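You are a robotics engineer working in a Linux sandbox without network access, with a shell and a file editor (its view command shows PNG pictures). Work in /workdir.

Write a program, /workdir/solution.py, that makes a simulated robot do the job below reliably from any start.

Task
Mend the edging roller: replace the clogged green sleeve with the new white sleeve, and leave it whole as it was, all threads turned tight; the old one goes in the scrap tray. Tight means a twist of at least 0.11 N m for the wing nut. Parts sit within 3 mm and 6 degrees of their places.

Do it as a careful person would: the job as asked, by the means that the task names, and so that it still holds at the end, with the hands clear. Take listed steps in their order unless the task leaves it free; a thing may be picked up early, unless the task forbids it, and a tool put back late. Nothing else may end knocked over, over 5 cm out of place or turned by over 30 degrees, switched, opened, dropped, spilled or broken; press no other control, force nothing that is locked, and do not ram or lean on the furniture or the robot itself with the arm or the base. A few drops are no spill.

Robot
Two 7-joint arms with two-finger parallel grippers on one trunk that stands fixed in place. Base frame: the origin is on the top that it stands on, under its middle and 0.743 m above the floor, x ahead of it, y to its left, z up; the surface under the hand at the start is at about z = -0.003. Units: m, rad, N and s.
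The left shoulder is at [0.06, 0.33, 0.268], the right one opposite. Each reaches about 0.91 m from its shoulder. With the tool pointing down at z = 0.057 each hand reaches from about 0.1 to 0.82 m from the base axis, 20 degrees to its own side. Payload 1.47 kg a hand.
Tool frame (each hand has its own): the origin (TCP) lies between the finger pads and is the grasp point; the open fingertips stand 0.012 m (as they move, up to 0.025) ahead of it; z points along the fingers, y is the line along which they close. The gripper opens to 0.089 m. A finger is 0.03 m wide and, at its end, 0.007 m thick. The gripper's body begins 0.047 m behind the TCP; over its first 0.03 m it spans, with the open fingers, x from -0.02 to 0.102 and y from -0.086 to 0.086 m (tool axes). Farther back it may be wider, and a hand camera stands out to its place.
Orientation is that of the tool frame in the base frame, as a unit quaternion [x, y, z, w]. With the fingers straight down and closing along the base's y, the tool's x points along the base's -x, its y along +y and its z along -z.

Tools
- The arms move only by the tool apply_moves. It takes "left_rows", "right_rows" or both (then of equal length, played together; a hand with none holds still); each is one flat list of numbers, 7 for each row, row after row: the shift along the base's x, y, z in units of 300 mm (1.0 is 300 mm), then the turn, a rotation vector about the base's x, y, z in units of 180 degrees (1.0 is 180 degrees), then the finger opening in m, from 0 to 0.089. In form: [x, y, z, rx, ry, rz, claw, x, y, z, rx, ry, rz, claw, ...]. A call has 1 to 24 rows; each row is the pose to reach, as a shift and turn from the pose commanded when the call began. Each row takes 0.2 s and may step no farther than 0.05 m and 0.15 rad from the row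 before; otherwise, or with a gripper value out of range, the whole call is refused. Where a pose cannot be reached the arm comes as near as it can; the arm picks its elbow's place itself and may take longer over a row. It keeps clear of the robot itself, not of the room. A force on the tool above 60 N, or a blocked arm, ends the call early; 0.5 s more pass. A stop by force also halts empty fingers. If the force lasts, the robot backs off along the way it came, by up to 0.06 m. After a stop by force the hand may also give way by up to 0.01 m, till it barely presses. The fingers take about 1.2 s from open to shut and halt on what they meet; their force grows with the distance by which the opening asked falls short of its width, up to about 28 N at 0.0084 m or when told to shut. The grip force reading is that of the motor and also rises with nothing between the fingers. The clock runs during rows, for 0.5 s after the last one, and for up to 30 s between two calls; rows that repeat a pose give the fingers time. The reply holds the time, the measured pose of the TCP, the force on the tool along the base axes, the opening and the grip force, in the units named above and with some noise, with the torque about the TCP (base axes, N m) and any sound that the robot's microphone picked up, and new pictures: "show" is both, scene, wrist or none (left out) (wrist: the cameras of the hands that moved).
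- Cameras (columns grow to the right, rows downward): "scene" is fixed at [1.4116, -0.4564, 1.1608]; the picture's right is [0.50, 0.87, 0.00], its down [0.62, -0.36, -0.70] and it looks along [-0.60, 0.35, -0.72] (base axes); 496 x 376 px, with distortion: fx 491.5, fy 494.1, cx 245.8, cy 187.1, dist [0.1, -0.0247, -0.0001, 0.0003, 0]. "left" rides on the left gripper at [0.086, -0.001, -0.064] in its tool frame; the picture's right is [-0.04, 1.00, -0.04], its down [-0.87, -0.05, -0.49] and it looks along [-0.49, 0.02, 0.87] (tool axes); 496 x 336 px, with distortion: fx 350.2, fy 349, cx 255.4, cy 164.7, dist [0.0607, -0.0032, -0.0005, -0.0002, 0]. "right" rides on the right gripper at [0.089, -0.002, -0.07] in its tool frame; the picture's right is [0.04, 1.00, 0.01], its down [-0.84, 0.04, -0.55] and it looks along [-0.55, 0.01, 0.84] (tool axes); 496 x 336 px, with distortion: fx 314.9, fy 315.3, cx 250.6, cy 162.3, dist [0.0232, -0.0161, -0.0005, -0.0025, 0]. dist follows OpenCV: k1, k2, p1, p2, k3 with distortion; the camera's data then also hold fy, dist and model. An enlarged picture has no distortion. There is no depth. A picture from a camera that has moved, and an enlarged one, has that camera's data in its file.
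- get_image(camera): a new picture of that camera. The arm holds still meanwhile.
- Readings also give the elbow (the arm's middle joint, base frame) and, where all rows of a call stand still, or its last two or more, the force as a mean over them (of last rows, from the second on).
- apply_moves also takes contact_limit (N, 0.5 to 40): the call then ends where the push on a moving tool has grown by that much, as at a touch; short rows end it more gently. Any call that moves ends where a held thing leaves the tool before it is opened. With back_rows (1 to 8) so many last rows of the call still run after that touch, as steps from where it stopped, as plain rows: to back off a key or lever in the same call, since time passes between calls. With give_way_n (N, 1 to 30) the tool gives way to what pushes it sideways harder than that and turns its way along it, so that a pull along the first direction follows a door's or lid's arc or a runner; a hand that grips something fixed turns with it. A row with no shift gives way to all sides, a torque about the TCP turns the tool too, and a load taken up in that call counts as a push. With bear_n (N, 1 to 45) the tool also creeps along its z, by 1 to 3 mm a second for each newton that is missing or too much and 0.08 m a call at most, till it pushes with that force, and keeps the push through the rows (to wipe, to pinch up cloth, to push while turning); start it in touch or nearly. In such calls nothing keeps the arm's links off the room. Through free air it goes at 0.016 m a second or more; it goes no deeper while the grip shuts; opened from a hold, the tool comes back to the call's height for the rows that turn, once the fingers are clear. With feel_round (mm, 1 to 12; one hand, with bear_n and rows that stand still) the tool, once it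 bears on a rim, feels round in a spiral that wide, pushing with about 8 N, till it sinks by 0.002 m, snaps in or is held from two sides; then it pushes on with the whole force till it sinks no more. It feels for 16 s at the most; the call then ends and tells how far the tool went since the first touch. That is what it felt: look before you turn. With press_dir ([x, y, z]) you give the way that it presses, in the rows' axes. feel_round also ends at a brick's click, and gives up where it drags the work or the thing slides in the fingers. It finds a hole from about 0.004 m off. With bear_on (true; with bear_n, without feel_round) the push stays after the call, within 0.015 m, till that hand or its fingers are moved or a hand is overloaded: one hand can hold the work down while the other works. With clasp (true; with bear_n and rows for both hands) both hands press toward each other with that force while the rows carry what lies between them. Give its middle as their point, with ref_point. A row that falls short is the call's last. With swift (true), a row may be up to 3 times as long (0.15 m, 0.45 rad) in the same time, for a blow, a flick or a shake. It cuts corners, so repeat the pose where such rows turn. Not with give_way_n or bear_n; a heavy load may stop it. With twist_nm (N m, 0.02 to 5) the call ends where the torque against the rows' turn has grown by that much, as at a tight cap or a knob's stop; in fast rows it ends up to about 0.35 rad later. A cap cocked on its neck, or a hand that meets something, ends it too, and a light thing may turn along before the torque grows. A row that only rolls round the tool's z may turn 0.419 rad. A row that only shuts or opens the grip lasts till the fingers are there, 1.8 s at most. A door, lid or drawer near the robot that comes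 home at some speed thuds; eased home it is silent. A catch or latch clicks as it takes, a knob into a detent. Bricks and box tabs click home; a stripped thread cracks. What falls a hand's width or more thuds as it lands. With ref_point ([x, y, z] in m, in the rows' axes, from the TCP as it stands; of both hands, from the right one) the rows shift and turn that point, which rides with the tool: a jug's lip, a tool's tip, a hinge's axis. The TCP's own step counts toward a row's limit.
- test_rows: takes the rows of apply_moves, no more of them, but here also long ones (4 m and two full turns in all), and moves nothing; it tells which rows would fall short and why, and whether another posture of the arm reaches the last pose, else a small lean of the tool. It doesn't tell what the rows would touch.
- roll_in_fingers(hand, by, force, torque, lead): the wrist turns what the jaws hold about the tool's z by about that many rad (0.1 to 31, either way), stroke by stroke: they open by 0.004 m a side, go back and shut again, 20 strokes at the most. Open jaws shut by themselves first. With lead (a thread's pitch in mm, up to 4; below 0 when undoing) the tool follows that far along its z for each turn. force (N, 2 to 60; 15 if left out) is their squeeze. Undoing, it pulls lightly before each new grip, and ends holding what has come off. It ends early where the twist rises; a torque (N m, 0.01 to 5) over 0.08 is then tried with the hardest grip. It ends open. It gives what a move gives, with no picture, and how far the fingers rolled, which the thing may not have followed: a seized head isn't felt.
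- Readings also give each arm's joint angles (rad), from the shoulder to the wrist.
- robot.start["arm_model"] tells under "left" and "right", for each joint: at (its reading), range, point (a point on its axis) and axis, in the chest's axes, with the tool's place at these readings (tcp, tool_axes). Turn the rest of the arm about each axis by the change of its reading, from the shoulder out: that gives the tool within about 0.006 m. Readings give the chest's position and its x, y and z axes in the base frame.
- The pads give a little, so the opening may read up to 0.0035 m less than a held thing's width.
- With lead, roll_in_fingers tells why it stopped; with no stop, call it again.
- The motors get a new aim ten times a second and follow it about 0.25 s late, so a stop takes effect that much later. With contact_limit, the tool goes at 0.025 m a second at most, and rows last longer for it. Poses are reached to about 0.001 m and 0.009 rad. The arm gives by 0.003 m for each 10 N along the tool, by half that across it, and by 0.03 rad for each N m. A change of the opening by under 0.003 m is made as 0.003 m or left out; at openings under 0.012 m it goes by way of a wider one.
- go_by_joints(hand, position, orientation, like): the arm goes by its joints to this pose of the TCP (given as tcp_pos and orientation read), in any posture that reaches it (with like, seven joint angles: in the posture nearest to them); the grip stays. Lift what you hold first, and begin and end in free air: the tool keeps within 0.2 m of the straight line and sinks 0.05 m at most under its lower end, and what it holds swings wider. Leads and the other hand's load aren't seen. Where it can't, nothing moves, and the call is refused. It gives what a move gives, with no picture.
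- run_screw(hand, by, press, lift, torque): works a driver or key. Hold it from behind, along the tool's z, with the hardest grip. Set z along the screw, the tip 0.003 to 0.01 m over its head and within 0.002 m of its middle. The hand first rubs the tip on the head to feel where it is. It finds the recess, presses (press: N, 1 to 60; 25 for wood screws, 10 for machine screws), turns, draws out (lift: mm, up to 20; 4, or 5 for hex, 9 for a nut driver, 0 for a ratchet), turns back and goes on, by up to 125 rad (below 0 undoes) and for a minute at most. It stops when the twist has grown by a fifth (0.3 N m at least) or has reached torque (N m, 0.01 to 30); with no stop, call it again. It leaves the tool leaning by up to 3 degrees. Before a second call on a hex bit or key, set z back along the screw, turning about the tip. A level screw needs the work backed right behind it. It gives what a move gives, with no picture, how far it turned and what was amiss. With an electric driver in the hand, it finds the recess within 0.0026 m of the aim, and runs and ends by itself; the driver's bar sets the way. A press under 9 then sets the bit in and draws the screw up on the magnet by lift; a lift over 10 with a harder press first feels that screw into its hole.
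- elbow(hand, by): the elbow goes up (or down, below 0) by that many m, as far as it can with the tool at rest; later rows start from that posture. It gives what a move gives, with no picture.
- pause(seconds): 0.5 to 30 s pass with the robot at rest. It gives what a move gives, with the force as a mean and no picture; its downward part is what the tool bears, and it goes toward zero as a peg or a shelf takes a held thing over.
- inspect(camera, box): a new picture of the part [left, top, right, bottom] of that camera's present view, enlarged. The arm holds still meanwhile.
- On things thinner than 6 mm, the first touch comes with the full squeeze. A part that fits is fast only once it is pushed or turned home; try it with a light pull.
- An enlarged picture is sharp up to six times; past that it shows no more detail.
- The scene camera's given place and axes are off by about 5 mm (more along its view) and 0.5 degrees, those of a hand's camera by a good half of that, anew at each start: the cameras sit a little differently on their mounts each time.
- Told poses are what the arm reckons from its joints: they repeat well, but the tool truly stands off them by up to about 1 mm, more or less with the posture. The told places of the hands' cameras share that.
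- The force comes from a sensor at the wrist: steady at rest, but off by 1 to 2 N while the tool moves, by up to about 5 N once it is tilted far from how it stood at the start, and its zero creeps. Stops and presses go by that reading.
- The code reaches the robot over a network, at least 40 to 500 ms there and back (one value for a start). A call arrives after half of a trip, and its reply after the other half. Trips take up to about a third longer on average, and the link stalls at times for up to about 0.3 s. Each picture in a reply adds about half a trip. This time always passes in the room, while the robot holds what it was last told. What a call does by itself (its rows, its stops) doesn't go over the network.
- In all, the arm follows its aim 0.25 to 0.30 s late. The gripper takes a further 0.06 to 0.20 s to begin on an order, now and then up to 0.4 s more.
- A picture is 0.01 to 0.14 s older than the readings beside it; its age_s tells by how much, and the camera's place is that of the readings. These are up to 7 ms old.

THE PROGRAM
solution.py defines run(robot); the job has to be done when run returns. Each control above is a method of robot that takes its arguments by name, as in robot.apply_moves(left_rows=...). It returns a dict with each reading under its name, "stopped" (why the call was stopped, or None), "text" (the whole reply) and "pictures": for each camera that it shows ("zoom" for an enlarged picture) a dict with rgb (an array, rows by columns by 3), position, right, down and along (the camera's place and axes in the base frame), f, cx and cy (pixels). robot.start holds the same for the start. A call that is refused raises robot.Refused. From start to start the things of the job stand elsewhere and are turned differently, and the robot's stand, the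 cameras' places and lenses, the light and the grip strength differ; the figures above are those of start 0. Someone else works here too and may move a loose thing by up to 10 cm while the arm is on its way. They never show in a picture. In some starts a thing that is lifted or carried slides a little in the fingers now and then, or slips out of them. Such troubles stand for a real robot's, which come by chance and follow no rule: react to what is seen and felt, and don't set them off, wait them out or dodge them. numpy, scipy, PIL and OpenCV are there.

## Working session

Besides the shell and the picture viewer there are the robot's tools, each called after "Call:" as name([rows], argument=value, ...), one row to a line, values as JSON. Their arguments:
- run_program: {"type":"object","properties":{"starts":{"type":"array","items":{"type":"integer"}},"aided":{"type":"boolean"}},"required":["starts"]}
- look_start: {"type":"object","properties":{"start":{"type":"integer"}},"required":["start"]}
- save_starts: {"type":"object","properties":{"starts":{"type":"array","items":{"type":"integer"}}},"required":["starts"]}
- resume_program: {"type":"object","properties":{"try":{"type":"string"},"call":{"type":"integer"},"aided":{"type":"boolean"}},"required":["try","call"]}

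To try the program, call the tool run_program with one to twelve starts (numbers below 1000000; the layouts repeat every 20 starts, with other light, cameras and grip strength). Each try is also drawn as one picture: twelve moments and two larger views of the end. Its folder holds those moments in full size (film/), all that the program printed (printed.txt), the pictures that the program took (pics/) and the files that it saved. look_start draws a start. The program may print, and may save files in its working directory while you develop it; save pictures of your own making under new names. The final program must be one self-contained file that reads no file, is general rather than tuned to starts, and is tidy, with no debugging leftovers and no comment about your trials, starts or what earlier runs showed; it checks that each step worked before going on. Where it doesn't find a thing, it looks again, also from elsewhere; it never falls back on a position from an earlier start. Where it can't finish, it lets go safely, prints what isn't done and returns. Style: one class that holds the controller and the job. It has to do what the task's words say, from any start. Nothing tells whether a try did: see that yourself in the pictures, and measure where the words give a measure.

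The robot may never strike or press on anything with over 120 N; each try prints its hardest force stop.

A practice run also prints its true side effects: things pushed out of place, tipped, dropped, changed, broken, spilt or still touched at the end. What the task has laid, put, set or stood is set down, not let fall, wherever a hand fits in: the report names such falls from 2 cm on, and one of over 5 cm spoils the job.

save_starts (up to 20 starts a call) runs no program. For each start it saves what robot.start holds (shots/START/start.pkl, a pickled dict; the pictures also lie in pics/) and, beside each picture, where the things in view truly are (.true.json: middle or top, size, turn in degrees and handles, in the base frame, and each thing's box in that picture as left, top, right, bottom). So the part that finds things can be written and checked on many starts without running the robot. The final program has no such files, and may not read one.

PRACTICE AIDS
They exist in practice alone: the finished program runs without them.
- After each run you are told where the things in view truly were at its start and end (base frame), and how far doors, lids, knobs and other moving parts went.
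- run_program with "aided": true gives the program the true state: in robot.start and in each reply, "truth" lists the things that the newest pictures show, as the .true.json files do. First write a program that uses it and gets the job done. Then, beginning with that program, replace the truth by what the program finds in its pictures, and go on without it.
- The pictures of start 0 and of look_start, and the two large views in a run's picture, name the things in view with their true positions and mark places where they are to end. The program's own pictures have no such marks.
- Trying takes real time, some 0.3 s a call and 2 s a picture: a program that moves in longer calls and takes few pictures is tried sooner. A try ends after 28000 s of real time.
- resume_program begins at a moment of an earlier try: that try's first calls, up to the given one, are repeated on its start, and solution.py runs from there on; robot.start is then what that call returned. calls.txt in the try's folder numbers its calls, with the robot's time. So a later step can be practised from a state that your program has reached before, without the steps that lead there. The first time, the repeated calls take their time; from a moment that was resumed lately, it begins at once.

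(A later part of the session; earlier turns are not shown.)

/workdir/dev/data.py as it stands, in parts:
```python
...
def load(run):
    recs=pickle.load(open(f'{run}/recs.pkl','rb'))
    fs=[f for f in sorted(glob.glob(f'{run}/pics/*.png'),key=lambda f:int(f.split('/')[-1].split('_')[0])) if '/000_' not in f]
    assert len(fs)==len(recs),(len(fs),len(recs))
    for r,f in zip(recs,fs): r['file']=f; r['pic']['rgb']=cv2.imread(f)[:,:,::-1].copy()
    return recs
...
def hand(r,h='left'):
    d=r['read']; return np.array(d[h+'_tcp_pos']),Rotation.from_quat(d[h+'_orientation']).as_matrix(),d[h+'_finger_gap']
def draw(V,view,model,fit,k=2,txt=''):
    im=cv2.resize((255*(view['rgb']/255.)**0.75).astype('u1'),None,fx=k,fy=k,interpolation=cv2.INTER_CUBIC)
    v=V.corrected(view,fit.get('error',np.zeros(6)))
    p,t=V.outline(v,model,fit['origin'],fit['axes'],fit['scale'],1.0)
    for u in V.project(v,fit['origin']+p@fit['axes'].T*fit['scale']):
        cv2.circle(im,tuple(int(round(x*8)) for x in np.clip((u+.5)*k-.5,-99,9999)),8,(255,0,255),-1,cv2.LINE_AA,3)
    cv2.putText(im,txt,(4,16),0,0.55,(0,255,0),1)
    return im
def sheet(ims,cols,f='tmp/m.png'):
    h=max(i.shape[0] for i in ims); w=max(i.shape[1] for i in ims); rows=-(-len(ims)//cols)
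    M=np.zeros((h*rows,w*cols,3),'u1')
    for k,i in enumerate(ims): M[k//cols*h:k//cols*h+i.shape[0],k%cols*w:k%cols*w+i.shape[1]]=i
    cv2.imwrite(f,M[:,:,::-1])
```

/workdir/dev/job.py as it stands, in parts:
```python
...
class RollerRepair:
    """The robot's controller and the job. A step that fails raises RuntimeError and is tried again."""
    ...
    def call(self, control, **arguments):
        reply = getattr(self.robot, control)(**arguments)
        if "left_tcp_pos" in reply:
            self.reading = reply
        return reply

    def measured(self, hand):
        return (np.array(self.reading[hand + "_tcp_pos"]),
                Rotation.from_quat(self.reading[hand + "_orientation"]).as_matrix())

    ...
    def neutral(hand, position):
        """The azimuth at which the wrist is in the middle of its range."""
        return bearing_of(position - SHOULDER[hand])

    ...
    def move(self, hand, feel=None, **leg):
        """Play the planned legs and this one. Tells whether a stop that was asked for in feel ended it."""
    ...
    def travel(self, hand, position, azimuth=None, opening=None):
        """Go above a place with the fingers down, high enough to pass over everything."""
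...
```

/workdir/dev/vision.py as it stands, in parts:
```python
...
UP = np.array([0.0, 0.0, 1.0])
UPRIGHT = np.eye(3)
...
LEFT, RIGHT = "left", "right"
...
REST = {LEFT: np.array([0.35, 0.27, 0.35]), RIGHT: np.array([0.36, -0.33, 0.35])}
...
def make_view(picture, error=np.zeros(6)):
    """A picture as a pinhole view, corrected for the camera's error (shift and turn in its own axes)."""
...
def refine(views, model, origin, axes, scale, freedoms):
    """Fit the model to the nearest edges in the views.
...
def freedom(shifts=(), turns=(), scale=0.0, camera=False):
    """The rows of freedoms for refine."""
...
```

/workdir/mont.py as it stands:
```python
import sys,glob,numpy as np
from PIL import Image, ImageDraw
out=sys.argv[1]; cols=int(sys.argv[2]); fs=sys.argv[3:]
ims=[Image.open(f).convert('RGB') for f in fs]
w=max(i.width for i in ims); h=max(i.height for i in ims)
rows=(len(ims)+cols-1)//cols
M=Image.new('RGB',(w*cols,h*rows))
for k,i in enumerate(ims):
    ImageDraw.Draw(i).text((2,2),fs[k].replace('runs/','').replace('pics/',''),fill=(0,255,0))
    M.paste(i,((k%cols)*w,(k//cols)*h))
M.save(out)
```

```bash
cd /workdir && grep -v -E "^  #[0-9]+ (pic|[0-9]+s .*gap [0-9.-]+ $)" runs/009_start11/log.txt | sed -E 's/ +/ /g; s/ yaw0 tilt0//; s/ s1.0[0-9]+//' | cut -c1-170
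```

```text
 TRUE nut [426. -16. 172.] yaw -7.0 tilt 0
 TRUE spacer [426. -16. 162.] yaw -7.0 tilt 0
 TRUE guard [426. -16. 150.] yaw -7.0 tilt 0
 TRUE new sleeve [351. 87. 0.] yaw 164.0 tilt 0
 TRUE old sleeve [426. -16. 39.] yaw -7.0 tilt 0
 TRUE frame [527. -28. 0.] yaw -7.0 tilt 0
> find_roller ()
> measure_roller ()
 TRUE tray [762. -55. 0.] yaw -7.0 tilt 0
 refine spacer at[425.5 -16. 0. ] q0.73 0.42
 refine spacer at[425.5 -16. 0. ] q0.73 
 = fit_camera ((view view view) () [ 880. 920. 960. 1000. 1040. 1080. 1120.]) -> [ 0.6 -0.4 -3.2 -7.7 3.5 -2. ] 
 = read_nut ((view view view)) -> at[425.5 -16. 172.7] yaw174 tilt0 q0.82 
 #12 33s L [425.5 -16.3 177. ] az-7 t-0 F [-0.1 0.2 0.6] Tz 0.01 gap 38.0 STOP
 = touch_down (0.1537) -> 0.1529 
> find (new sleeve)
 TRUE plug [426. -16. 126.] yaw -7.0 tilt 0
 = sight (new sleeve [326.1 -4.7 0. ] 0.065) -> at[350.8 87.8 0. ] q0.95 0.63
 = sight (new sleeve [350.8 87.8 0. ] 0.012) -> at[350.6 87.9 0. ] q0.85 0.61
 = free_spot (left spacer) -> ([ 374.4 -110.8 0. ] -1.855) 
 #22 50s L [ 374.2 -110.9 25. ] az-106 t-0 F [-0.2 -0.2 0.7] Tz 0.0 gap 17.9 STOP
 = touch_down (-0.000825) -> 2.273e-08 
 refine spacer at[425.5 -16. 0. ] q0.73 0.48
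 refine spacer at[425.5 -16. 0. ] q0.70 
 = fit_camera ((view view view) (view view) (1.019)) -> [ 1.2 -0.2 -1.6 -4.4 -0.4 0.6] 
> take_off_nut ()
> grip_nut ()
> check_stack ()
 refine spacer at[425.4 -16.3 0. ] q0.70 0.49
 = read_nut ((view view)) -> at[425.4 -16.3 171.9] yaw174 tilt0 q0.85 
> lift_off (nut)
> park (left)
 = free_spot (left nut) -> ([ 364.4 -110. 0. ] -1.689) 
 #67 195s L [ 364.8 -109.7 39. ] az-97 t-0 F [-0.5 0.1 0.8] Tz 0.01 gap 3.2 STOP
> take_off (spacer)
> find (new sleeve)
 TRUE nut [ 365. -110. 0.] yaw 83.0 tilt 0
 = sight (new sleeve [350.6 87.9 0. ] 0.065) -> at[350.9 86.9 0. ] q0.86 0.61
 = sight (new sleeve [350.9 86.9 0. ] 0.012) -> at[350.7 87.1 0. ] q0.84 0.52
> find (nut)
 = sight (nut [ 364.4 -110. 0. ] 0.065) -> at[ 364.3 -109.5 0. ] yaw84 tilt0 q0.74 0.47
 = sight (nut [ 364.3 -109.5 0. ] 0.012) -> at[ 364.3 -109.9 0. ] yaw83 tilt0 q0.70 0.5
> check_stack ()
 refine spacer at[425.2 -16.6 -0. ] q0.81 0.61
> lift_off (spacer)
> park (left)
 = free_spot (left spacer) -> ([ 314.5 -104.6 0. ] -3.21) 
 #86 237s L [ 314.3 -104.8 27.3] az176 t-0 F [-0.2 0.4 0.5] Tz 0.02 gap 18.5 STOP
> take_off (guard)
> find (new sleeve)
 TRUE nut [326. -37. 0.] yaw 103.0 tilt 0
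 TRUE spacer [ 314. -105. 0.] yaw 123.0 tilt 0
 = sight (new sleeve [350.7 87.1 0. ] 0.065) -> at[350.9 86.9 0. ] q0.89 0.6
 = sight (new sleeve [350.9 86.9 0. ] 0.012) -> at[350.7 87. 0. ] q0.86 0.56
> find (nut)
 = sight (nut [ 364.3 -109.9 0. ] 0.065) -> at[326.3 -37. 0. ] yaw103 tilt0 q0.76 0.49
 = sight (nut [326.3 -37. 0. ] 0.012) -> at[326.3 -36.7 0. ] yaw103 tilt0 q0.75 0.55
> find (spacer)
 = sight (spacer [ 314.5 -104.6 0. ] 0.065) -> at[ 313.7 -104.9 0. ] q0.86 0.61
 = sight (spacer [ 313.7 -104.9 0. ] 0.012) -> at[ 313.8 -104.7 0. ] q0.77 0.6
> check_stack ()
 refine guard at[425.3 -16.6 0. ] q0.81 0.64
> lift_off (guard)
> park (left)
 = free_spot (left guard) -> ([255. -97.9 0. ] -0.05855) 
 #108 281s L [255.6 -97.6 30.1] az-3 t0 F [0. 0.3 0.7] Tz 0.02 gap 23.1 STOP
> take_off (plug)
> find (new sleeve)
 TRUE guard [255. -98. 0.] yaw -57.0 tilt 0
 TRUE old sleeve [424. -16. 39.] yaw -20.0 tilt 0
 = sight (new sleeve [350.7 87. 0. ] 0.065) -> at[350.9 86.9 0. ] q0.90 0.63
 = sight (new sleeve [350.9 86.9 0. ] 0.012) -> at[350.9 87. 0. ] q0.86 0.63
> find (nut)
 = sight (nut [326.3 -36.7 0. ] 0.065) -> at[325.9 -37.1 0. ] yaw103 tilt0 q0.73 0.4
 = sight (nut [325.9 -37.1 0. ] 0.012) -> at[325.9 -36.8 0. ] yaw103 tilt0 q0.73 0.5
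> find (spacer)
 = sight (spacer [ 313.8 -104.7 0. ] 0.065) -> at[ 313.6 -105. 0. ] q0.87 0.62
 = sight (spacer [ 313.6 -105. 0. ] 0.012) -> at[ 313.6 -104.9 0. ] q0.75 0.61
> find (guard)
 = sight (guard [255. -97.9 0. ] 0.065) -> at[255.2 -97.8 0. ] q0.91 0.64
 = sight (guard [255.2 -97.8 0. ] 0.012) -> at[255. -97.7 0. ] q0.79 0.63
> check_stack ()
 refine plug at[424.6 -16.4 -1.3] q0.60 0.47
> steady_sleeve ()
> lift_off (plug)
> withdraw (right)
> park (left)
 = free_spot (left plug) -> ([174.9 -88.6 0. ] 0.5047) 
 #141 351s L [174.8 -88.4 39.7] az29 t0 F [-0.1 0.2 1. ] Tz 0.02 gap 46.8 STOP
> scrap_sleeve ()
> check_stack ()
 TRUE old sleeve [426. -16. 39.] yaw -21.0 tilt 0
 refine old sleeve at[425.6 -15.8 0.1] q0.62 0.54
> locate_tray ()
 TRUE old sleeve [ 589. -140. 204.] yaw -26.0 tilt 0
 tray (0.9606 [755.2 -55.3 0. ])
 #157 392s R [745.8 -71.8 93.2] az28 t45 F [-0.2 -0.3 -0.3] Tz 0.02 gap 54.0 STOP
> locate_tray ()
 TRUE old sleeve [749. -71. 4.] yaw -26.0 tilt 0
 tray (0.8915 [757.2 -55.6 0. ])
> check_stack ()
 TRUE hub [425. -16. 34.] yaw -19.0 tilt 0
 refine hub at[424.8 -16.5 0.6] q0.66 0.51
> put_on (new sleeve)
> pick_up (new sleeve)
> find (new sleeve)
 = sight (new sleeve [350.9 87. 0. ] 0.065) -> at[350.8 86.7 0. ] q0.89 0.6
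 = sight (new sleeve [350.8 86.7 0. ] 0.012) -> at[350.7 86.7 0. ] q0.88 0.67
 = sight (new sleeve [350.7 86.7 0. ] 0.012) -> at[350.7 86.7 0. ] q0.90 0.65
 = sight (new sleeve [350.7 86.7 0. ] 0.012) -> at[351. 86.9 0. ] q0.87 0.51
 TRUE new sleeve [425. -17. 198.] yaw 164.0 tilt 0
 #181 438s L [425.6 -16. 143.1] az-123 t0 F [-0.3 0.4 0.7] Tz 0.01 gap 54.3 STOP
> check_stack ()
 TRUE new sleeve [425. -16. 39.] yaw 164.0 tilt 0
 refine new sleeve at[424.9 -15.8 -0.1] q0.65 0.53
> put_on (plug)
> pick_up (plug)
> find (plug)
 TRUE plug [175. -88. 0.] yaw -93.0 tilt 0
 = sight (plug [174.9 -88.6 0. ] 0.065) -> at[174. -89.2 0. ] q0.65 0.46
 = sight (plug [174. -89.2 0. ] 0.012) -> at[174. -88.6 0. ] q0.86 0.61
 = sight (plug [174. -88.6 0. ] 0.012) -> at[174.3 -88.4 0. ] q0.76 0.53
 = sight (plug [174.3 -88.4 0. ] 0.012) -> at[173.9 -88.4 0. ] q0.73 0.49
 TRUE plug [426. -16. 198.] yaw -94.0 tilt 0
 #202 474s L [425. -16.1 175.3] az-168 t-0 F [-0.4 -1.1 -0.7] Tz 0.01 gap 45.2 STOP
> press_plug ()
 #206 484s L [425.1 -16. 181.6] az-168 t-0 F [-0.3 0.2 0. ] Tz 0.0 gap 17.5 STOP
 #207 487s L [425.4 -16.3 174.9] az-168 t-0 F [-0.1 0.1 0.3] Tz 0.0 gap 17.5 STOP
 #210 493s L [425.3 -15.8 174.9] az-168 t-0 F [-0.2 0.2 0.7] Tz 0.0 gap 17.5 STOP
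 = touch_down (0.1499) -> 0.1499 
> check_stack ()
 TRUE plug [426. -16. 126.] yaw -94.0 tilt 0
 refine plug at[425.2 -16.6 -1.3] q0.80 0.51
> put_on (guard)
> pick_up (guard)
> find (guard)
 = sight (guard [255. -97.7 0. ] 0.065) -> at[255.1 -98.1 0. ] q0.94 0.6
 = sight (guard [255.1 -98.1 0. ] 0.012) -> at[255.1 -98. 0. ] q0.81 0.62
 = sight (guard [255.1 -98. 0. ] 0.012) -> at[255.1 -97.9 0. ] q0.86 0.72
 = sight (guard [255.1 -97.9 0. ] 0.012) -> at[255.1 -97.8 0. ] q0.94 0.74
 TRUE guard [425. -17. 198.] yaw -57.0 tilt 0
 #229 527s L [425.5 -16.9 180.3] az-159 t-0 F [-0.1 0.3 0.4] Tz 0.02 gap 22.7 STOP
> check_stack ()
 TRUE guard [425. -16. 149.] yaw -57.0 tilt 0
 refine guard at[425.1 -16.2 -0.3] q0.81 0.56
> put_on (spacer)
> pick_up (spacer)
> find (spacer)
 = sight (spacer [ 313.6 -104.9 0. ] 0.065) -> at[ 313.5 -104.7 0. ] q0.86 0.66
 = sight (spacer [ 313.5 -104.7 0. ] 0.012) -> at[ 313.6 -104.7 0. ] q0.76 0.61
 = sight (spacer [ 313.6 -104.7 0. ] 0.012) -> at[ 314.1 -104.6 0. ] q0.69 0.6
 = sight (spacer [ 314.1 -104.6 0. ] 0.012) -> at[ 314. -104.4 0. ] q0.66 0.58
 TRUE spacer [425. -16. 198.] yaw 123.0 tilt 0
 #249 558s L [425.6 -16.1 189. ] az-122 t0 F [0. 0.4 0.6] Tz 0.02 gap 17.9 STOP
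> check_stack ()
 TRUE spacer [425. -16. 162.] yaw 123.0 tilt 0
 refine spacer at[425.2 -16.3 -0.2] q0.74 0.54
> put_on (nut)
> pick_up (nut)
> find (nut)
 = sight (nut [325.9 -36.8 0. ] 0.065) -> at[325.9 -36.7 0. ] yaw103 tilt0 q0.74 0.46
 = sight (nut [325.9 -36.7 0. ] 0.012) -> at[325.9 -36.6 0. ] yaw103 tilt0 q0.73 0.47
 = sight (nut [325.9 -36.6 0. ] 0.012) -> at[326.4 -36.6 0. ] yaw103 tilt0 q0.86 0.61
 = sight (nut [326.4 -36.6 0. ] 0.012) -> at[326.2 -36.9 0. ] yaw103 tilt0 q0.74 0.56
 TRUE nut [426. -16. 198.] yaw -134.0 tilt 0
 #269 596s L [425.1 -16.6 217.8] az46 t0 F [0.1 0. 0.8] Tz 0.0 gap 3.2 STOP
> screw_down ()
 #326 782s L [425.2 -15.8 208.8] az-4 t0 F [-0.3 0.8 0.1] Tz -0.1 gap 3.2 STOP NOTE stopped in row 8 (left hand): the torque grew by the amount asked; the commanded pose 
> check_stack ()
 TRUE nut [425. -15. 172.] yaw 164.0 tilt 0
 refine spacer at[425.2 -15.1 -0. ] q0.67 0.48
 = read_nut ((view view)) -> at[425. -15.4 172. ] yaw164 tilt0 q0.82 
```

```bash
cd /workdir && grep -B8 -A3 "FAIL #147" runs/009_start9/log.txt | cut -c1-330; grep -B12 -A2 "FAIL #165" runs/009_start10/log.txt | cut -c1-200; grep -h NOTE runs/009_start{9,10}/log.txt | cut -c1-300
```

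```text
> check_stack ()
  #143 362s L [507.2 -40.8 249.3] az-129 t0 F [ 0.2 -0.2  0.2] Tz 0.01 gap 70.0 
  #144 pic left
      TRUE plug [353.  67.   4.] yaw 85.0 tilt 0
  #145 365s L [506.6 -40.7 249.3] az51 t-0 F [ 0.3 -0.5  0.5] Tz 0.01 gap 70.0 
  #146 pic left
   refine old sleeve at[506.9 -40.9   3.6] yaw0 tilt0 q0.77 s1.026 0.61
  #147 368s L [507.8 -39.2 341.9] az50 t-0 F [ 0.6 -0.1  0.7] Tz 0.01 gap 70.0  NOTE left hand out of reach, approached as far as the arm can: row 3 (row 3: joint 1 at its end (1 is at the shoulder); short by 0.008 m and 0.0 rad)
FAIL #147 scrap_sleeve the left hand cannot reach its place
> let_go ()
> withdraw (left)
  #148 370s L [507.6 -39.4 341.7] az50 t-0 F [ 0.3 -0.3  0.3] Tz 0.01 gap 88.7 
      TRUE plug [212. 110.  -2.] yaw 62.0 tilt 0
 = sight (new sleeve [291.7  71.    0. ] 0.065) -> at[291.6  71.2   0. ] yaw0 tilt0 q0.89 s1.024 0.56
  #159 pic left
 = sight (new sleeve [291.6  71.2   0. ] 0.012) -> at[291.5  71.2   0. ] yaw0 tilt0 q0.81 s1.024 0.61
  #160 394s L [291.5  71.6 242.4] az-162 t0 F [-0.1 -0.4  0.3] Tz 0.01 gap 78.9 
  #161 395s L [291.1  71.6 154.8] az-162 t0 F [-0.1 -0.3  0.1] Tz 0.02 gap 78.5 
  #162 pic left
 = sight (new sleeve [291.5  71.2   0. ] 0.012) -> at[291.3  71.5   0. ] yaw0 tilt0 q0.57 s1.024 0.45
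  #163 397s L [290.9  71.7 134.4] az-162 t0 F [-0.3 -0.2  0.2] Tz 0.01 gap 78.5 
  #164 399s L [290.8  71.3 104.3] az-162 t0 F [-0.3 -0.2  0.4] Tz 0.01 gap 78.5 
  #165 pic left
 = sight (new sleeve [291.3  71.5   0. ] 0.012) -> None 0.32
FAIL #165 pick_up the new sleeve has been moved
> let_go ()
> withdraw (right)
  #147 368s L [507.8 -39.2 341.9] az50 t-0 F [ 0.6 -0.1  0.7] Tz 0.01 gap 70.0  NOTE left hand out of reach, approached as far as the arm can: row 3 (row 3: joint 1 at its end (1 is at the shoulder); short by 0.008 m and 0.0 rad)
  #149 371s L [508.  -38.3 345. ] az51 t-0 F [0.3 0.1 0.8] Tz 0.01 gap 88.7  NOTE left hand out of reach, approached as far as the arm can: row 1 (row 1: joint 1 at its end (1 is at the shoulder); short by 0.017 m and 0.0 rad)
```

```bash
cd /workdir && grep -A14 "screw_down" runs/009_start11/log.txt | cut -c1-100; grep -B5 -A5 "#326" runs/009_start11/log.txt | cut -c1-100; grep -E "touch_down|fit_camera|refine|#(12|2[0-9]) .*STOP" runs/009_start10/log.txt | cut -c1-150; head -6 runs/009_start10/log.txt; python3 - <<'E'
import pickle,numpy as np
np.set_printoptions(precision=2,suppress=True,linewidth=200)
for n in (9,11):
  for r in pickle.load(open(f'runs/009_start{n}/recs.pkl','rb'))[::3 if n==9 else 6]:
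    print(r['n'],np.array(r['read']['left_tcp_pos']),np.array(r['read']['left_joint angles']),np.array(r['read']['left_elbow']))
E
python3 mont.py tmp/m.png 3 runs/009_start10/pics/{159,162,165}_zoom.png
```

```text
> screw_down ()
  #270 600s L [425.  -16.5 217.5] az-51 t0 F [0.3 0.3 0.1] Tz 0.01 gap 3.2 
  #271 603s L [425.1 -16.4 217.3] az-133 t-0 F [0.4 0.2 0.3] Tz 0.01 gap 3.2 
  #272 606s L [425.1 -16.2 217.3] az47 t0 F [0.3 0.3 0.3] Tz 0.0 gap 47.6 
  #273 608s L [425.4 -16.3 217.3] az46 t0 F [ 0.9 -0.1  0.3] Tz 0.0 gap 3.2 
  #274 612s L [425.4 -16.5 217.1] az-51 t0 F [0.1 0.2 0.1] Tz 0.02 gap 3.2 
  #275 616s L [425.3 -16.4 216.8] az-133 t0 F [0.1 0.2 0.4] Tz 0.01 gap 3.2 
  #276 620s L [425.  -16.  216.9] az47 t0 F [0.  0.3 0.1] Tz 0.01 gap 47.6 
  #277 622s L [425.2 -16.  216.4] az47 t0 F [0.2 0.2 0.3] Tz 0.01 gap 3.2 
  #278 626s L [425.2 -16.3 216.2] az-51 t0 F [0.4 0.1 0.1] Tz 0.02 gap 3.2 
  #279 629s L [424.9 -16.3 215.9] az-133 t0 F [0.3 0.5 0.3] Tz 0.02 gap 3.2 
  #280 632s L [426.1 -15.7 216.5] az47 t0 F [0.4 0.4 0.4] Tz 0.01 gap 47.6 
  #281 634s L [425.8 -15.6 216.1] az46 t0 F [-0.1  1.   0.3] Tz 0.0 gap 3.2 
  #282 640s L [425.6 -16.9 215.8] az-51 t0 F [ 0.7 -0.2  0.2] Tz 0.02 gap 3.2 
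  #283 643s L [424.8 -16.4 215.5] az-134 t0 F [-2.8  0.   1.3] Tz 0.03 gap 3.2 
  #321 767s L [425.5 -15.6 210.1] az47 t0 F [-1.9  1.8  0.5] Tz 0.0 gap 3.2 
  #322 770s L [425.5 -16.4 209.7] az-51 t0 F [ 0.7 -2.3  0.2] Tz 0.01 gap 3.2 
  #323 774s L [424.8 -16.2 209.4] az-134 t0 F [-1.2 -1.8  0.2] Tz 0.02 gap 3.2 
  #324 778s L [425.4 -16.3 209.1] az47 t0 F [0.4 0.4 0. ] Tz 0.0 gap 47.6 
  #325 780s L [425.2 -15.8 208.9] az47 t-0 F [-1.5  1.8  0.2] Tz 0.02 gap 3.2 
  #326 782s L [425.2 -15.8 208.8] az-4 t0 F [-0.3  0.8  0.1] Tz -0.1 gap 3.2 STOP NOTE stopped in ro
  #327 788s L [425.4 -15.1 209. ] az-26 t-0 F [-0.5  2.8  0.7] Tz 1.02 gap 7.5 
  #328 789s L [425.3 -16.6 209. ] az-27 t-0 F [0.  0.4 0.2] Tz 0.0 gap 27.2 
  #329 790s L [425.  -16.  233.5] az-27 t0 F [0.2 0.4 0.1] Tz 0.0 gap 27.2 
> check_stack ()
  #330 792s L [425.2 -16.6 243.8] az47 t0 F [0.3 0.5 0.3] Tz 0.0 gap 69.9 
   refine spacer at[399.6  23.7   0. ] yaw0 tilt0 q0.67 s1.006 0.46
   refine spacer at[399.6  23.7   0. ] yaw0 tilt0 q0.67 s1.006 
 = fit_camera ((view view view) () [ 880.  920.  960. 1000. 1040. 1080. 1120.]) -> [ 0.8 -1.6 -1.6  1.4  2.4 -0.2] 
  #12 34s L [400.2  23.7 176.3] az-11 t0 F [ 0.  -0.1  0.6] Tz 0.0 gap 38.1 STOP
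 = touch_down (0.1509) -> 0.1522 
  #22 53s L [347.8 -80.9  23.7] az-127 t0 F [-0.2  0.2  0.6] Tz 0.01 gap 17.7 STOP
 = touch_down (0.001284) -> -0.0013 
   refine spacer at[399.6  23.7  -1.3] yaw0 tilt0 q0.66 s1.024 0.32
   refine spacer at[399.6  23.7  -1.3] yaw0 tilt0 q0.66 s1.024 
 = fit_camera ((view view view) (view view) (1.024)) -> [ 1.5  0.  -5.6  3.9 -0.8  7.2] 
   refine spacer at[399.5  23.6  -1. ] yaw0 tilt0 q0.68 s1.024 0.51
   refine spacer at[399.3  23.7  -1.5] yaw0 tilt0 q0.78 s1.024 0.63
   refine guard at[399.3  23.8  -1.3] yaw0 tilt0 q0.83 s1.024 0.65
   refine plug at[399.4  23.6  -2.5] yaw0 tilt0 q0.66 s1.024 0.59
   refine old sleeve at[398.5  23.5  -1.3] yaw0 tilt0 q0.64 s1.024 0.54
   refine hub at[398.9  23.5  -1.2] yaw0 tilt0 q0.63 s1.024 0.53
      TRUE nut [400.  25. 172.] yaw 169.0 tilt 0
      TRUE spacer [400.  25. 160.] yaw 5.0 tilt 0
      TRUE guard [400.  25. 148.] yaw 5.0 tilt 0
      TRUE new sleeve [292.  72.  -2.] yaw -44.0 tilt 0
      TRUE old sleeve [400.  25.  37.] yaw 5.0 tilt 0
      TRUE frame [502.  33.  -2.] yaw 5.0 tilt 0
3 [ 0.51 -0.04  0.35] [ 1.06  0.45 -0.53  1.16  0.22  1.59 -2.57] [0.17 0.2  0.51]
9 [ 0.51 -0.04  0.25] [ 1.57  0.78 -1.33  1.46  0.75  1.48  1.66] [0.11 0.12 0.47]
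19 [ 0.41 -0.16  0.25] [ 1.47  0.54 -0.72  1.39  0.35  1.35 -1.77] [0.11 0.15 0.5 ]
24 [0.41 0.08 0.25] [ 1.58 -0.26 -0.89  2.15 -0.22  1.17 -1.39] [0.1  0.37 0.56]
70 [0.44 0.08 0.25] [ 1.7  -0.15 -1.07  2.06 -0.15  1.16 -1.46] [0.11 0.34 0.56]
74 [ 0.45 -0.14  0.25] [ 1.4   0.62 -0.79  1.3   0.43  1.4  -1.81] [0.13 0.14 0.49]
89 [0.44 0.09 0.25] [ 2.52  0.17 -2.01  2.06  0.17  1.16 -1.71] [0.06 0.27 0.56]
93 [ 0.45 -0.14  0.25] [ 1.48  0.67 -0.92  1.29  0.52  1.42 -1.85] [0.12 0.13 0.48]
98 [ 0.51 -0.04  0.25] [ 1.46  0.58 -1.05  1.49  0.51  1.36 -1.88] [0.13 0.15 0.5 ]
112 [0.44 0.08 0.25] [ 2.45  0.18 -1.95  2.05  0.19  1.17 -1.72] [0.06 0.27 0.56]
117 [ 0.39 -0.14  0.25] [ 1.72  0.53 -1.    1.53  0.45  1.34 -1.86] [0.08 0.15 0.51]
121 [ 0.33 -0.13  0.25] [ 1.94  0.38 -1.06  1.71  0.34  1.26 -1.8 ] [0.06 0.19 0.53]
144 [ 0.51 -0.04  0.25] [ 3.02 -0.65 -2.    1.46 -0.59  1.41 -1.21] [0.26 0.3  0.49]
3 [ 0.42 -0.02  0.34] [ 0.96  0.09 -0.21  1.61  0.02  1.44 -2.39] [0.11 0.27 0.56]
18 [ 0.33 -0.01  0.24] [ 1.36 -0.16 -0.43  2.15 -0.07  1.14 -1.51] [0.08 0.34 0.56]
75 [ 0.36 -0.11  0.24] [ 1.36  0.23 -0.44  1.74  0.1   1.2  -1.64] [0.1  0.22 0.54]
94 [ 0.36 -0.11  0.24] [ 1.14  0.21 -0.19  1.74  0.04  1.19 -1.6 ] [0.12 0.23 0.54]
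113 [0.35 0.09 0.24] [ 1.54 -0.44 -0.74  2.31 -0.32  1.19 -1.3 ] [0.09 0.42 0.55]
122 [ 0.25 -0.1   0.24] [ 1.72 -0.01 -0.57  2.01 -0.01  1.14 -1.57] [0.08 0.29 0.56]
160 [0.35 0.27 0.35] [ 1.3  -0.89 -0.65  2.2  -0.49  1.7  -1.54] [0.04 0.53 0.48]
174 [0.35 0.09 0.1 ] [ 2.49  0.41 -1.78  2.51  0.56  0.81 -1.87] [0.01 0.23 0.54]
193 [ 0.17 -0.09  0.09] [ 2.67  0.58 -1.41  2.31  0.77  0.9  -2.18] [-0.07  0.21  0.51]
218 [ 0.25 -0.1   0.24] [ 1.53 -0.01 -0.38  2.   -0.01  1.14 -1.57] [0.08 0.28 0.56]
237 [ 0.31 -0.11  0.24] [ 1.61  0.13 -0.59  1.87  0.08  1.17 -1.63] [0.09 0.25 0.55]
255 [ 0.43 -0.02  0.24] [ 1.7   0.18 -1.    1.87  0.16  1.18  1.46] [0.09 0.25 0.55]
331 [ 0.43 -0.02  0.24] [ 2.02  0.61 -1.55  1.84  0.62  1.33  1.13] [0.03 0.16 0.51]Traceback (most recent call last):
  File "/workdir/mont.py", line 4, in <module>
    ims=[Image.open(f).convert('RGB') for f in fs]
         ~~~~~~~~~~^^^
    fp = builtins.open(filename, "rb")
FileNotFoundError: [Errno 2] No such file or directory: 'runs/009_start10/pics/159_zoom.png'
```

View /workdir/tmp/m.png

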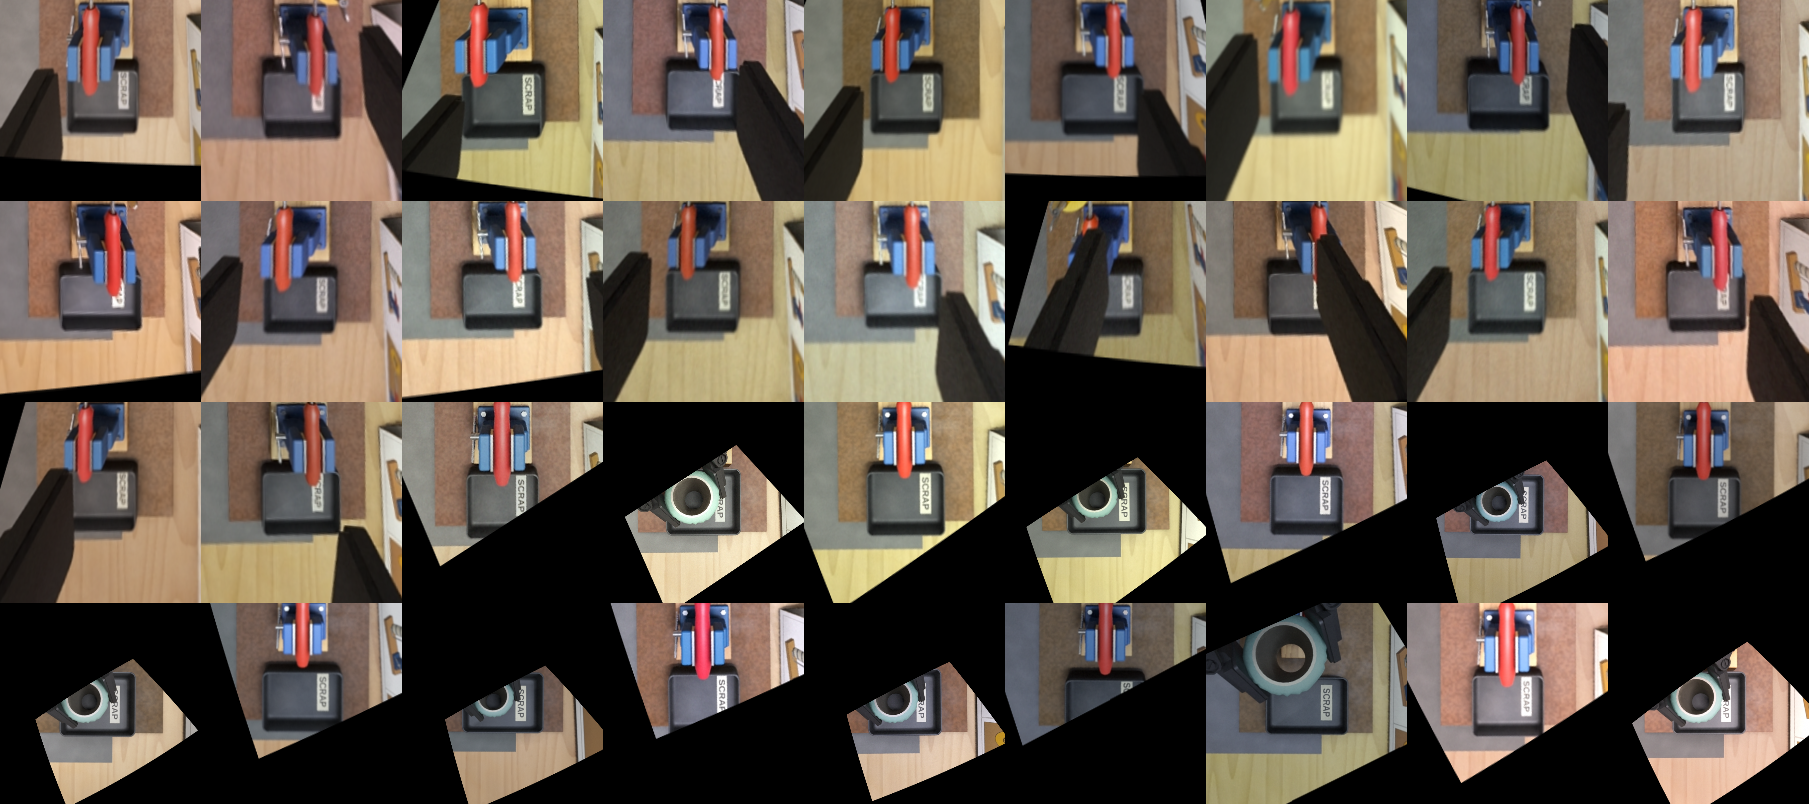

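```bash
cd /workdir && cat > dev/show.py <<'E'
import sys; sys.path.insert(0,'dev')
from data import *
# usage: show.py cols run:n,n,n run:n ...
ims=[]
for a in sys.argv[2:]:
    run,ns=a.split(':'); recs={r['n']:r for r in load('runs/'+run.replace('_','_start'))}
    for n in ns.split(','):
        for m in ([k for k in recs if int(n.split('-')[0])<=k<=int(n.split('-')[-1])]):
            im=recs[m]['pic']['rgb']; cv2.putText(im,f'{run} #{m}',(4,14),0,0.5,(0,255,0),1); ims.append(im)
sheet(ims,int(sys.argv[1]))
E
cat > dev/t6.py <<'E'
import sys; sys.path.insert(0,'dev')
from data import *
import vision as V
from vision import *
recs={r['n']:r for r in load('runs/009_start10')}; ims=[]
for n in(159,162,165):
    r=recs[n]; v=dict(make_view(r['pic'],r['err']['left']),hand=hand(r)); o=np.array([.2914,.0714,r['axle'][2]])
    f=refine([v],{'new sleeve':0},o,UPRIGHT,r['scale'],freedom(np.eye(3)*0.005)); print(f['origin']*1000,f['quality'],r['truth']['new white sleeve'])
    ims.append(draw(V,v,{'new sleeve':0},f,k=1))
sheet(ims,3)
E
python3 dev/t6.py
```

```text
[291.92  71.45  -1.48] 0.8877005347593583 {'name': 'new white sleeve', 'centre': [0.292, 0.072, 0.049], 'size': [0.055, 0.054, 0.102], 'yaw': -44.0, 'tilt': 0, 'foot_top_z': [-0.002, 0.1]}
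[292.15  71.61  -1.51] 0.8596491228070176 {'name': 'new white sleeve', 'centre': [0.292, 0.072, 0.049], 'size': [0.055, 0.054, 0.102], 'yaw': -44.0, 'tilt': 0, 'foot_top_z': [-0.002, 0.1]}
[292.21  71.29  -1.52] 0.8421052631578947 {'name': 'new white sleeve', 'centre': [0.292, 0.072, 0.049], 'size': [0.055, 0.054, 0.102], 'yaw': -44.0, 'tilt': 0, 'foot_top_z': [-0.002, 0.1]}
```

View /workdir/tmp/m.png

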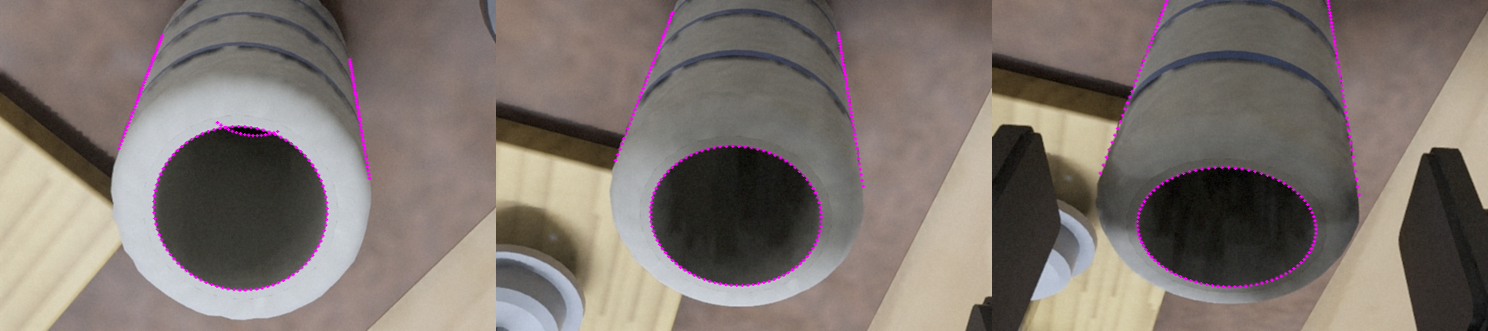

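```bash
cd /workdir && cat dev/vision.py dev/job.py > solution.py && cat >> solution.py <<'E'
def run(robot):
    np.set_printoptions(precision=2,suppress=True,linewidth=200)
    j=RollerRepair(robot); j.axle=np.array([.508,-.041,0.01]); j.scale=1.03
    def q(t): print(t,'%.0f'%j.reading['time_s'],np.array(j.reading['left_joint angles']),np.round((j.measured(LEFT)[0]-j.aim[LEFT][:3])*1000,1))
    j.move(RIGHT,to=REST[RIGHT],azimuth=0.)
    def drift():
        j.travel(LEFT,j.axle,0.9); j.travel(LEFT,np.array([.44,.085,0]),-2.2); q('near')
    for k in range(2): drift()
    for by in (0.05,-0.03,0.05):
        r=j.call('elbow',hand=LEFT,by=by); q('elbow%g'%by)
    print([l[:150] for l in r['text'].split('\n') if not l.startswith(('left_','right_','chest','time'))])
    j.travel(LEFT,j.axle,0.9); q('axle')
    j.travel(LEFT,np.array([.353,.067,0]),1.5); q('park'); j.move(LEFT,by=-UP*0.08); q('low'); j.travel(LEFT,j.axle,-2.2); q('axle')
    drift(); j.move(LEFT,by=UP*0.08); q('up')
    for k in range(2):
        a=j.reading['left_joint angles']; b=j.neutral(LEFT,j.aim[LEFT][:3])
        r=j.call('go_by_joints',hand=LEFT,position=j.aim[LEFT][:3].tolist(),orientation=Rotation.from_matrix(j.aim_axes[LEFT]).as_quat().tolist(),like=[-b,0,0,a[3],0,a[5],j.aim[LEFT][3]-b]); q('joints')
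        print([l[:150] for l in r['text'].split('\n') if not l.startswith(('left_','right_','chest','time'))])
        j.move(LEFT,by=-UP*0.05); q('down')
        j.travel(LEFT,j.axle,0.9);  j.travel(LEFT,np.array([.353,.067,0]),1.5); j.travel(LEFT,j.axle+UP*0.3,-2.2); q('axle')
E
```

```text
(no output)
```

Call:
run_program(starts=[9], aided=true)

```text
start 9: the program ran to its end; ended at 70 s after 25 calls; force stops 0; side effects: none; picture: runs/010_start9/film.png
truly, at the start (base frame, m): new white sleeve middle [0.441, 0.084, 0.055], turned -31.0 degrees; black end plug middle [0.508, -0.041, 0.143], turned -4.0 degrees; yellow edge guard middle [0.508, -0.041, 0.161], turned -4.0 degrees; brass spacer middle [0.508, -0.041, 0.171], turned -4.0 degrees; wing nut middle [0.508, -0.041, 0.188], turned -50.0 degrees; clogged green sleeve middle [0.508, -0.041, 0.094], turned -4.0 degrees; roller scrap top [0.842, -0.062, 0.008], turned -4.0 degrees
truly, at the end (base frame, m): new white sleeve middle [0.441, 0.084, 0.055], turned -31.0 degrees; black end plug middle [0.508, -0.041, 0.143], turned -4.0 degrees; yellow edge guard middle [0.508, -0.041, 0.161], turned -4.0 degrees; brass spacer middle [0.508, -0.041, 0.171], turned -4.0 degrees; wing nut middle [0.508, -0.041, 0.188], turned -50.0 degrees; clogged green sleeve middle [0.508, -0.041, 0.094], turned -4.0 degrees; roller scrap top [0.842, -0.062, 0.008], turned -4.0 degrees; clamped roller frame middle [0.61, -0.047, 0.096], turned -4.0 degrees; repair board middle [0.543, -0.043, 0.001], turned -4.0 degrees; scrap tray middle [0.842, -0.062, 0.018], turned -4.0 degrees
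near 13 [ 2.64  0.15 -2.12  2.05  0.14  1.18 -1.75] [ 0.2  0.3 -0.1]
near 20 [ 2.35 -1.04 -1.23  1.97 -0.95  1.64 -0.91] [0.2 0.2 0.4]
elbow0.05 21 [ 2.26 -0.83 -1.29  1.99 -0.79  1.48 -1.02] [-0.5  0.2  0. ]
elbow-0.03 23 [ 2.33 -0.98 -1.25  1.97 -0.91  1.59 -0.94] [-0.1  0.1 -0.1]
elbow0.05 24 [ 2.22 -0.72 -1.31  2.   -0.7   1.41 -1.08] [ 0.   0.3 -0.4]
[]
axle 27 [ 3.04 -0.62 -2.03  1.45 -0.56  1.41  1.93] [-0.1  0.4 -0.1]
park 30 [ 1.74 -0.45 -0.87  2.23 -0.37  1.24  2.55] [0.1 0.4 0. ]
low 31 [ 1.78 -0.35 -1.    2.39 -0.36  0.98  2.52] [ 0.2  0.5 -0.4]
axle 36 [ 0.98  0.39 -0.37  1.48  0.14  1.3  -1.6 ] [-0.6 -0.2 -0.4]
near 42 [ 2.18 -0.64 -1.32  2.01 -0.62  1.36 -1.14] [-0.9 -0.3 -0.2]
up 44 [ 2.19 -0.59 -1.24  1.8  -0.55  1.55 -1.18] [-0.3  0.5  0.5]
joints 46 [ 0.64 -0.1  -0.06  1.84 -0.01  1.4  -1.62] [-0.8 -0.2 -0.8]
[]
down 48 [ 0.63 -0.09 -0.06  1.98 -0.01  1.25 -1.62] [0.5 0.4 0.3]
axle 58 [ 0.57  0.38  0.16  1.32 -0.07  1.45 -1.47] [ 0.2  0.  -0.1]
joints 59 [ 0.64  0.38  0.07  1.32 -0.03  1.45 -1.48] [ 0.3 -0.1  0.1]
[]
down 60 [ 0.62  0.37  0.08  1.46 -0.03  1.31 -1.49] [ 0.1 -0.3 -0.3]
axle 70 [ 0.56  0.38  0.18  1.31 -0.07  1.45 -1.47] [-0.3 -0.2  0.1]
```

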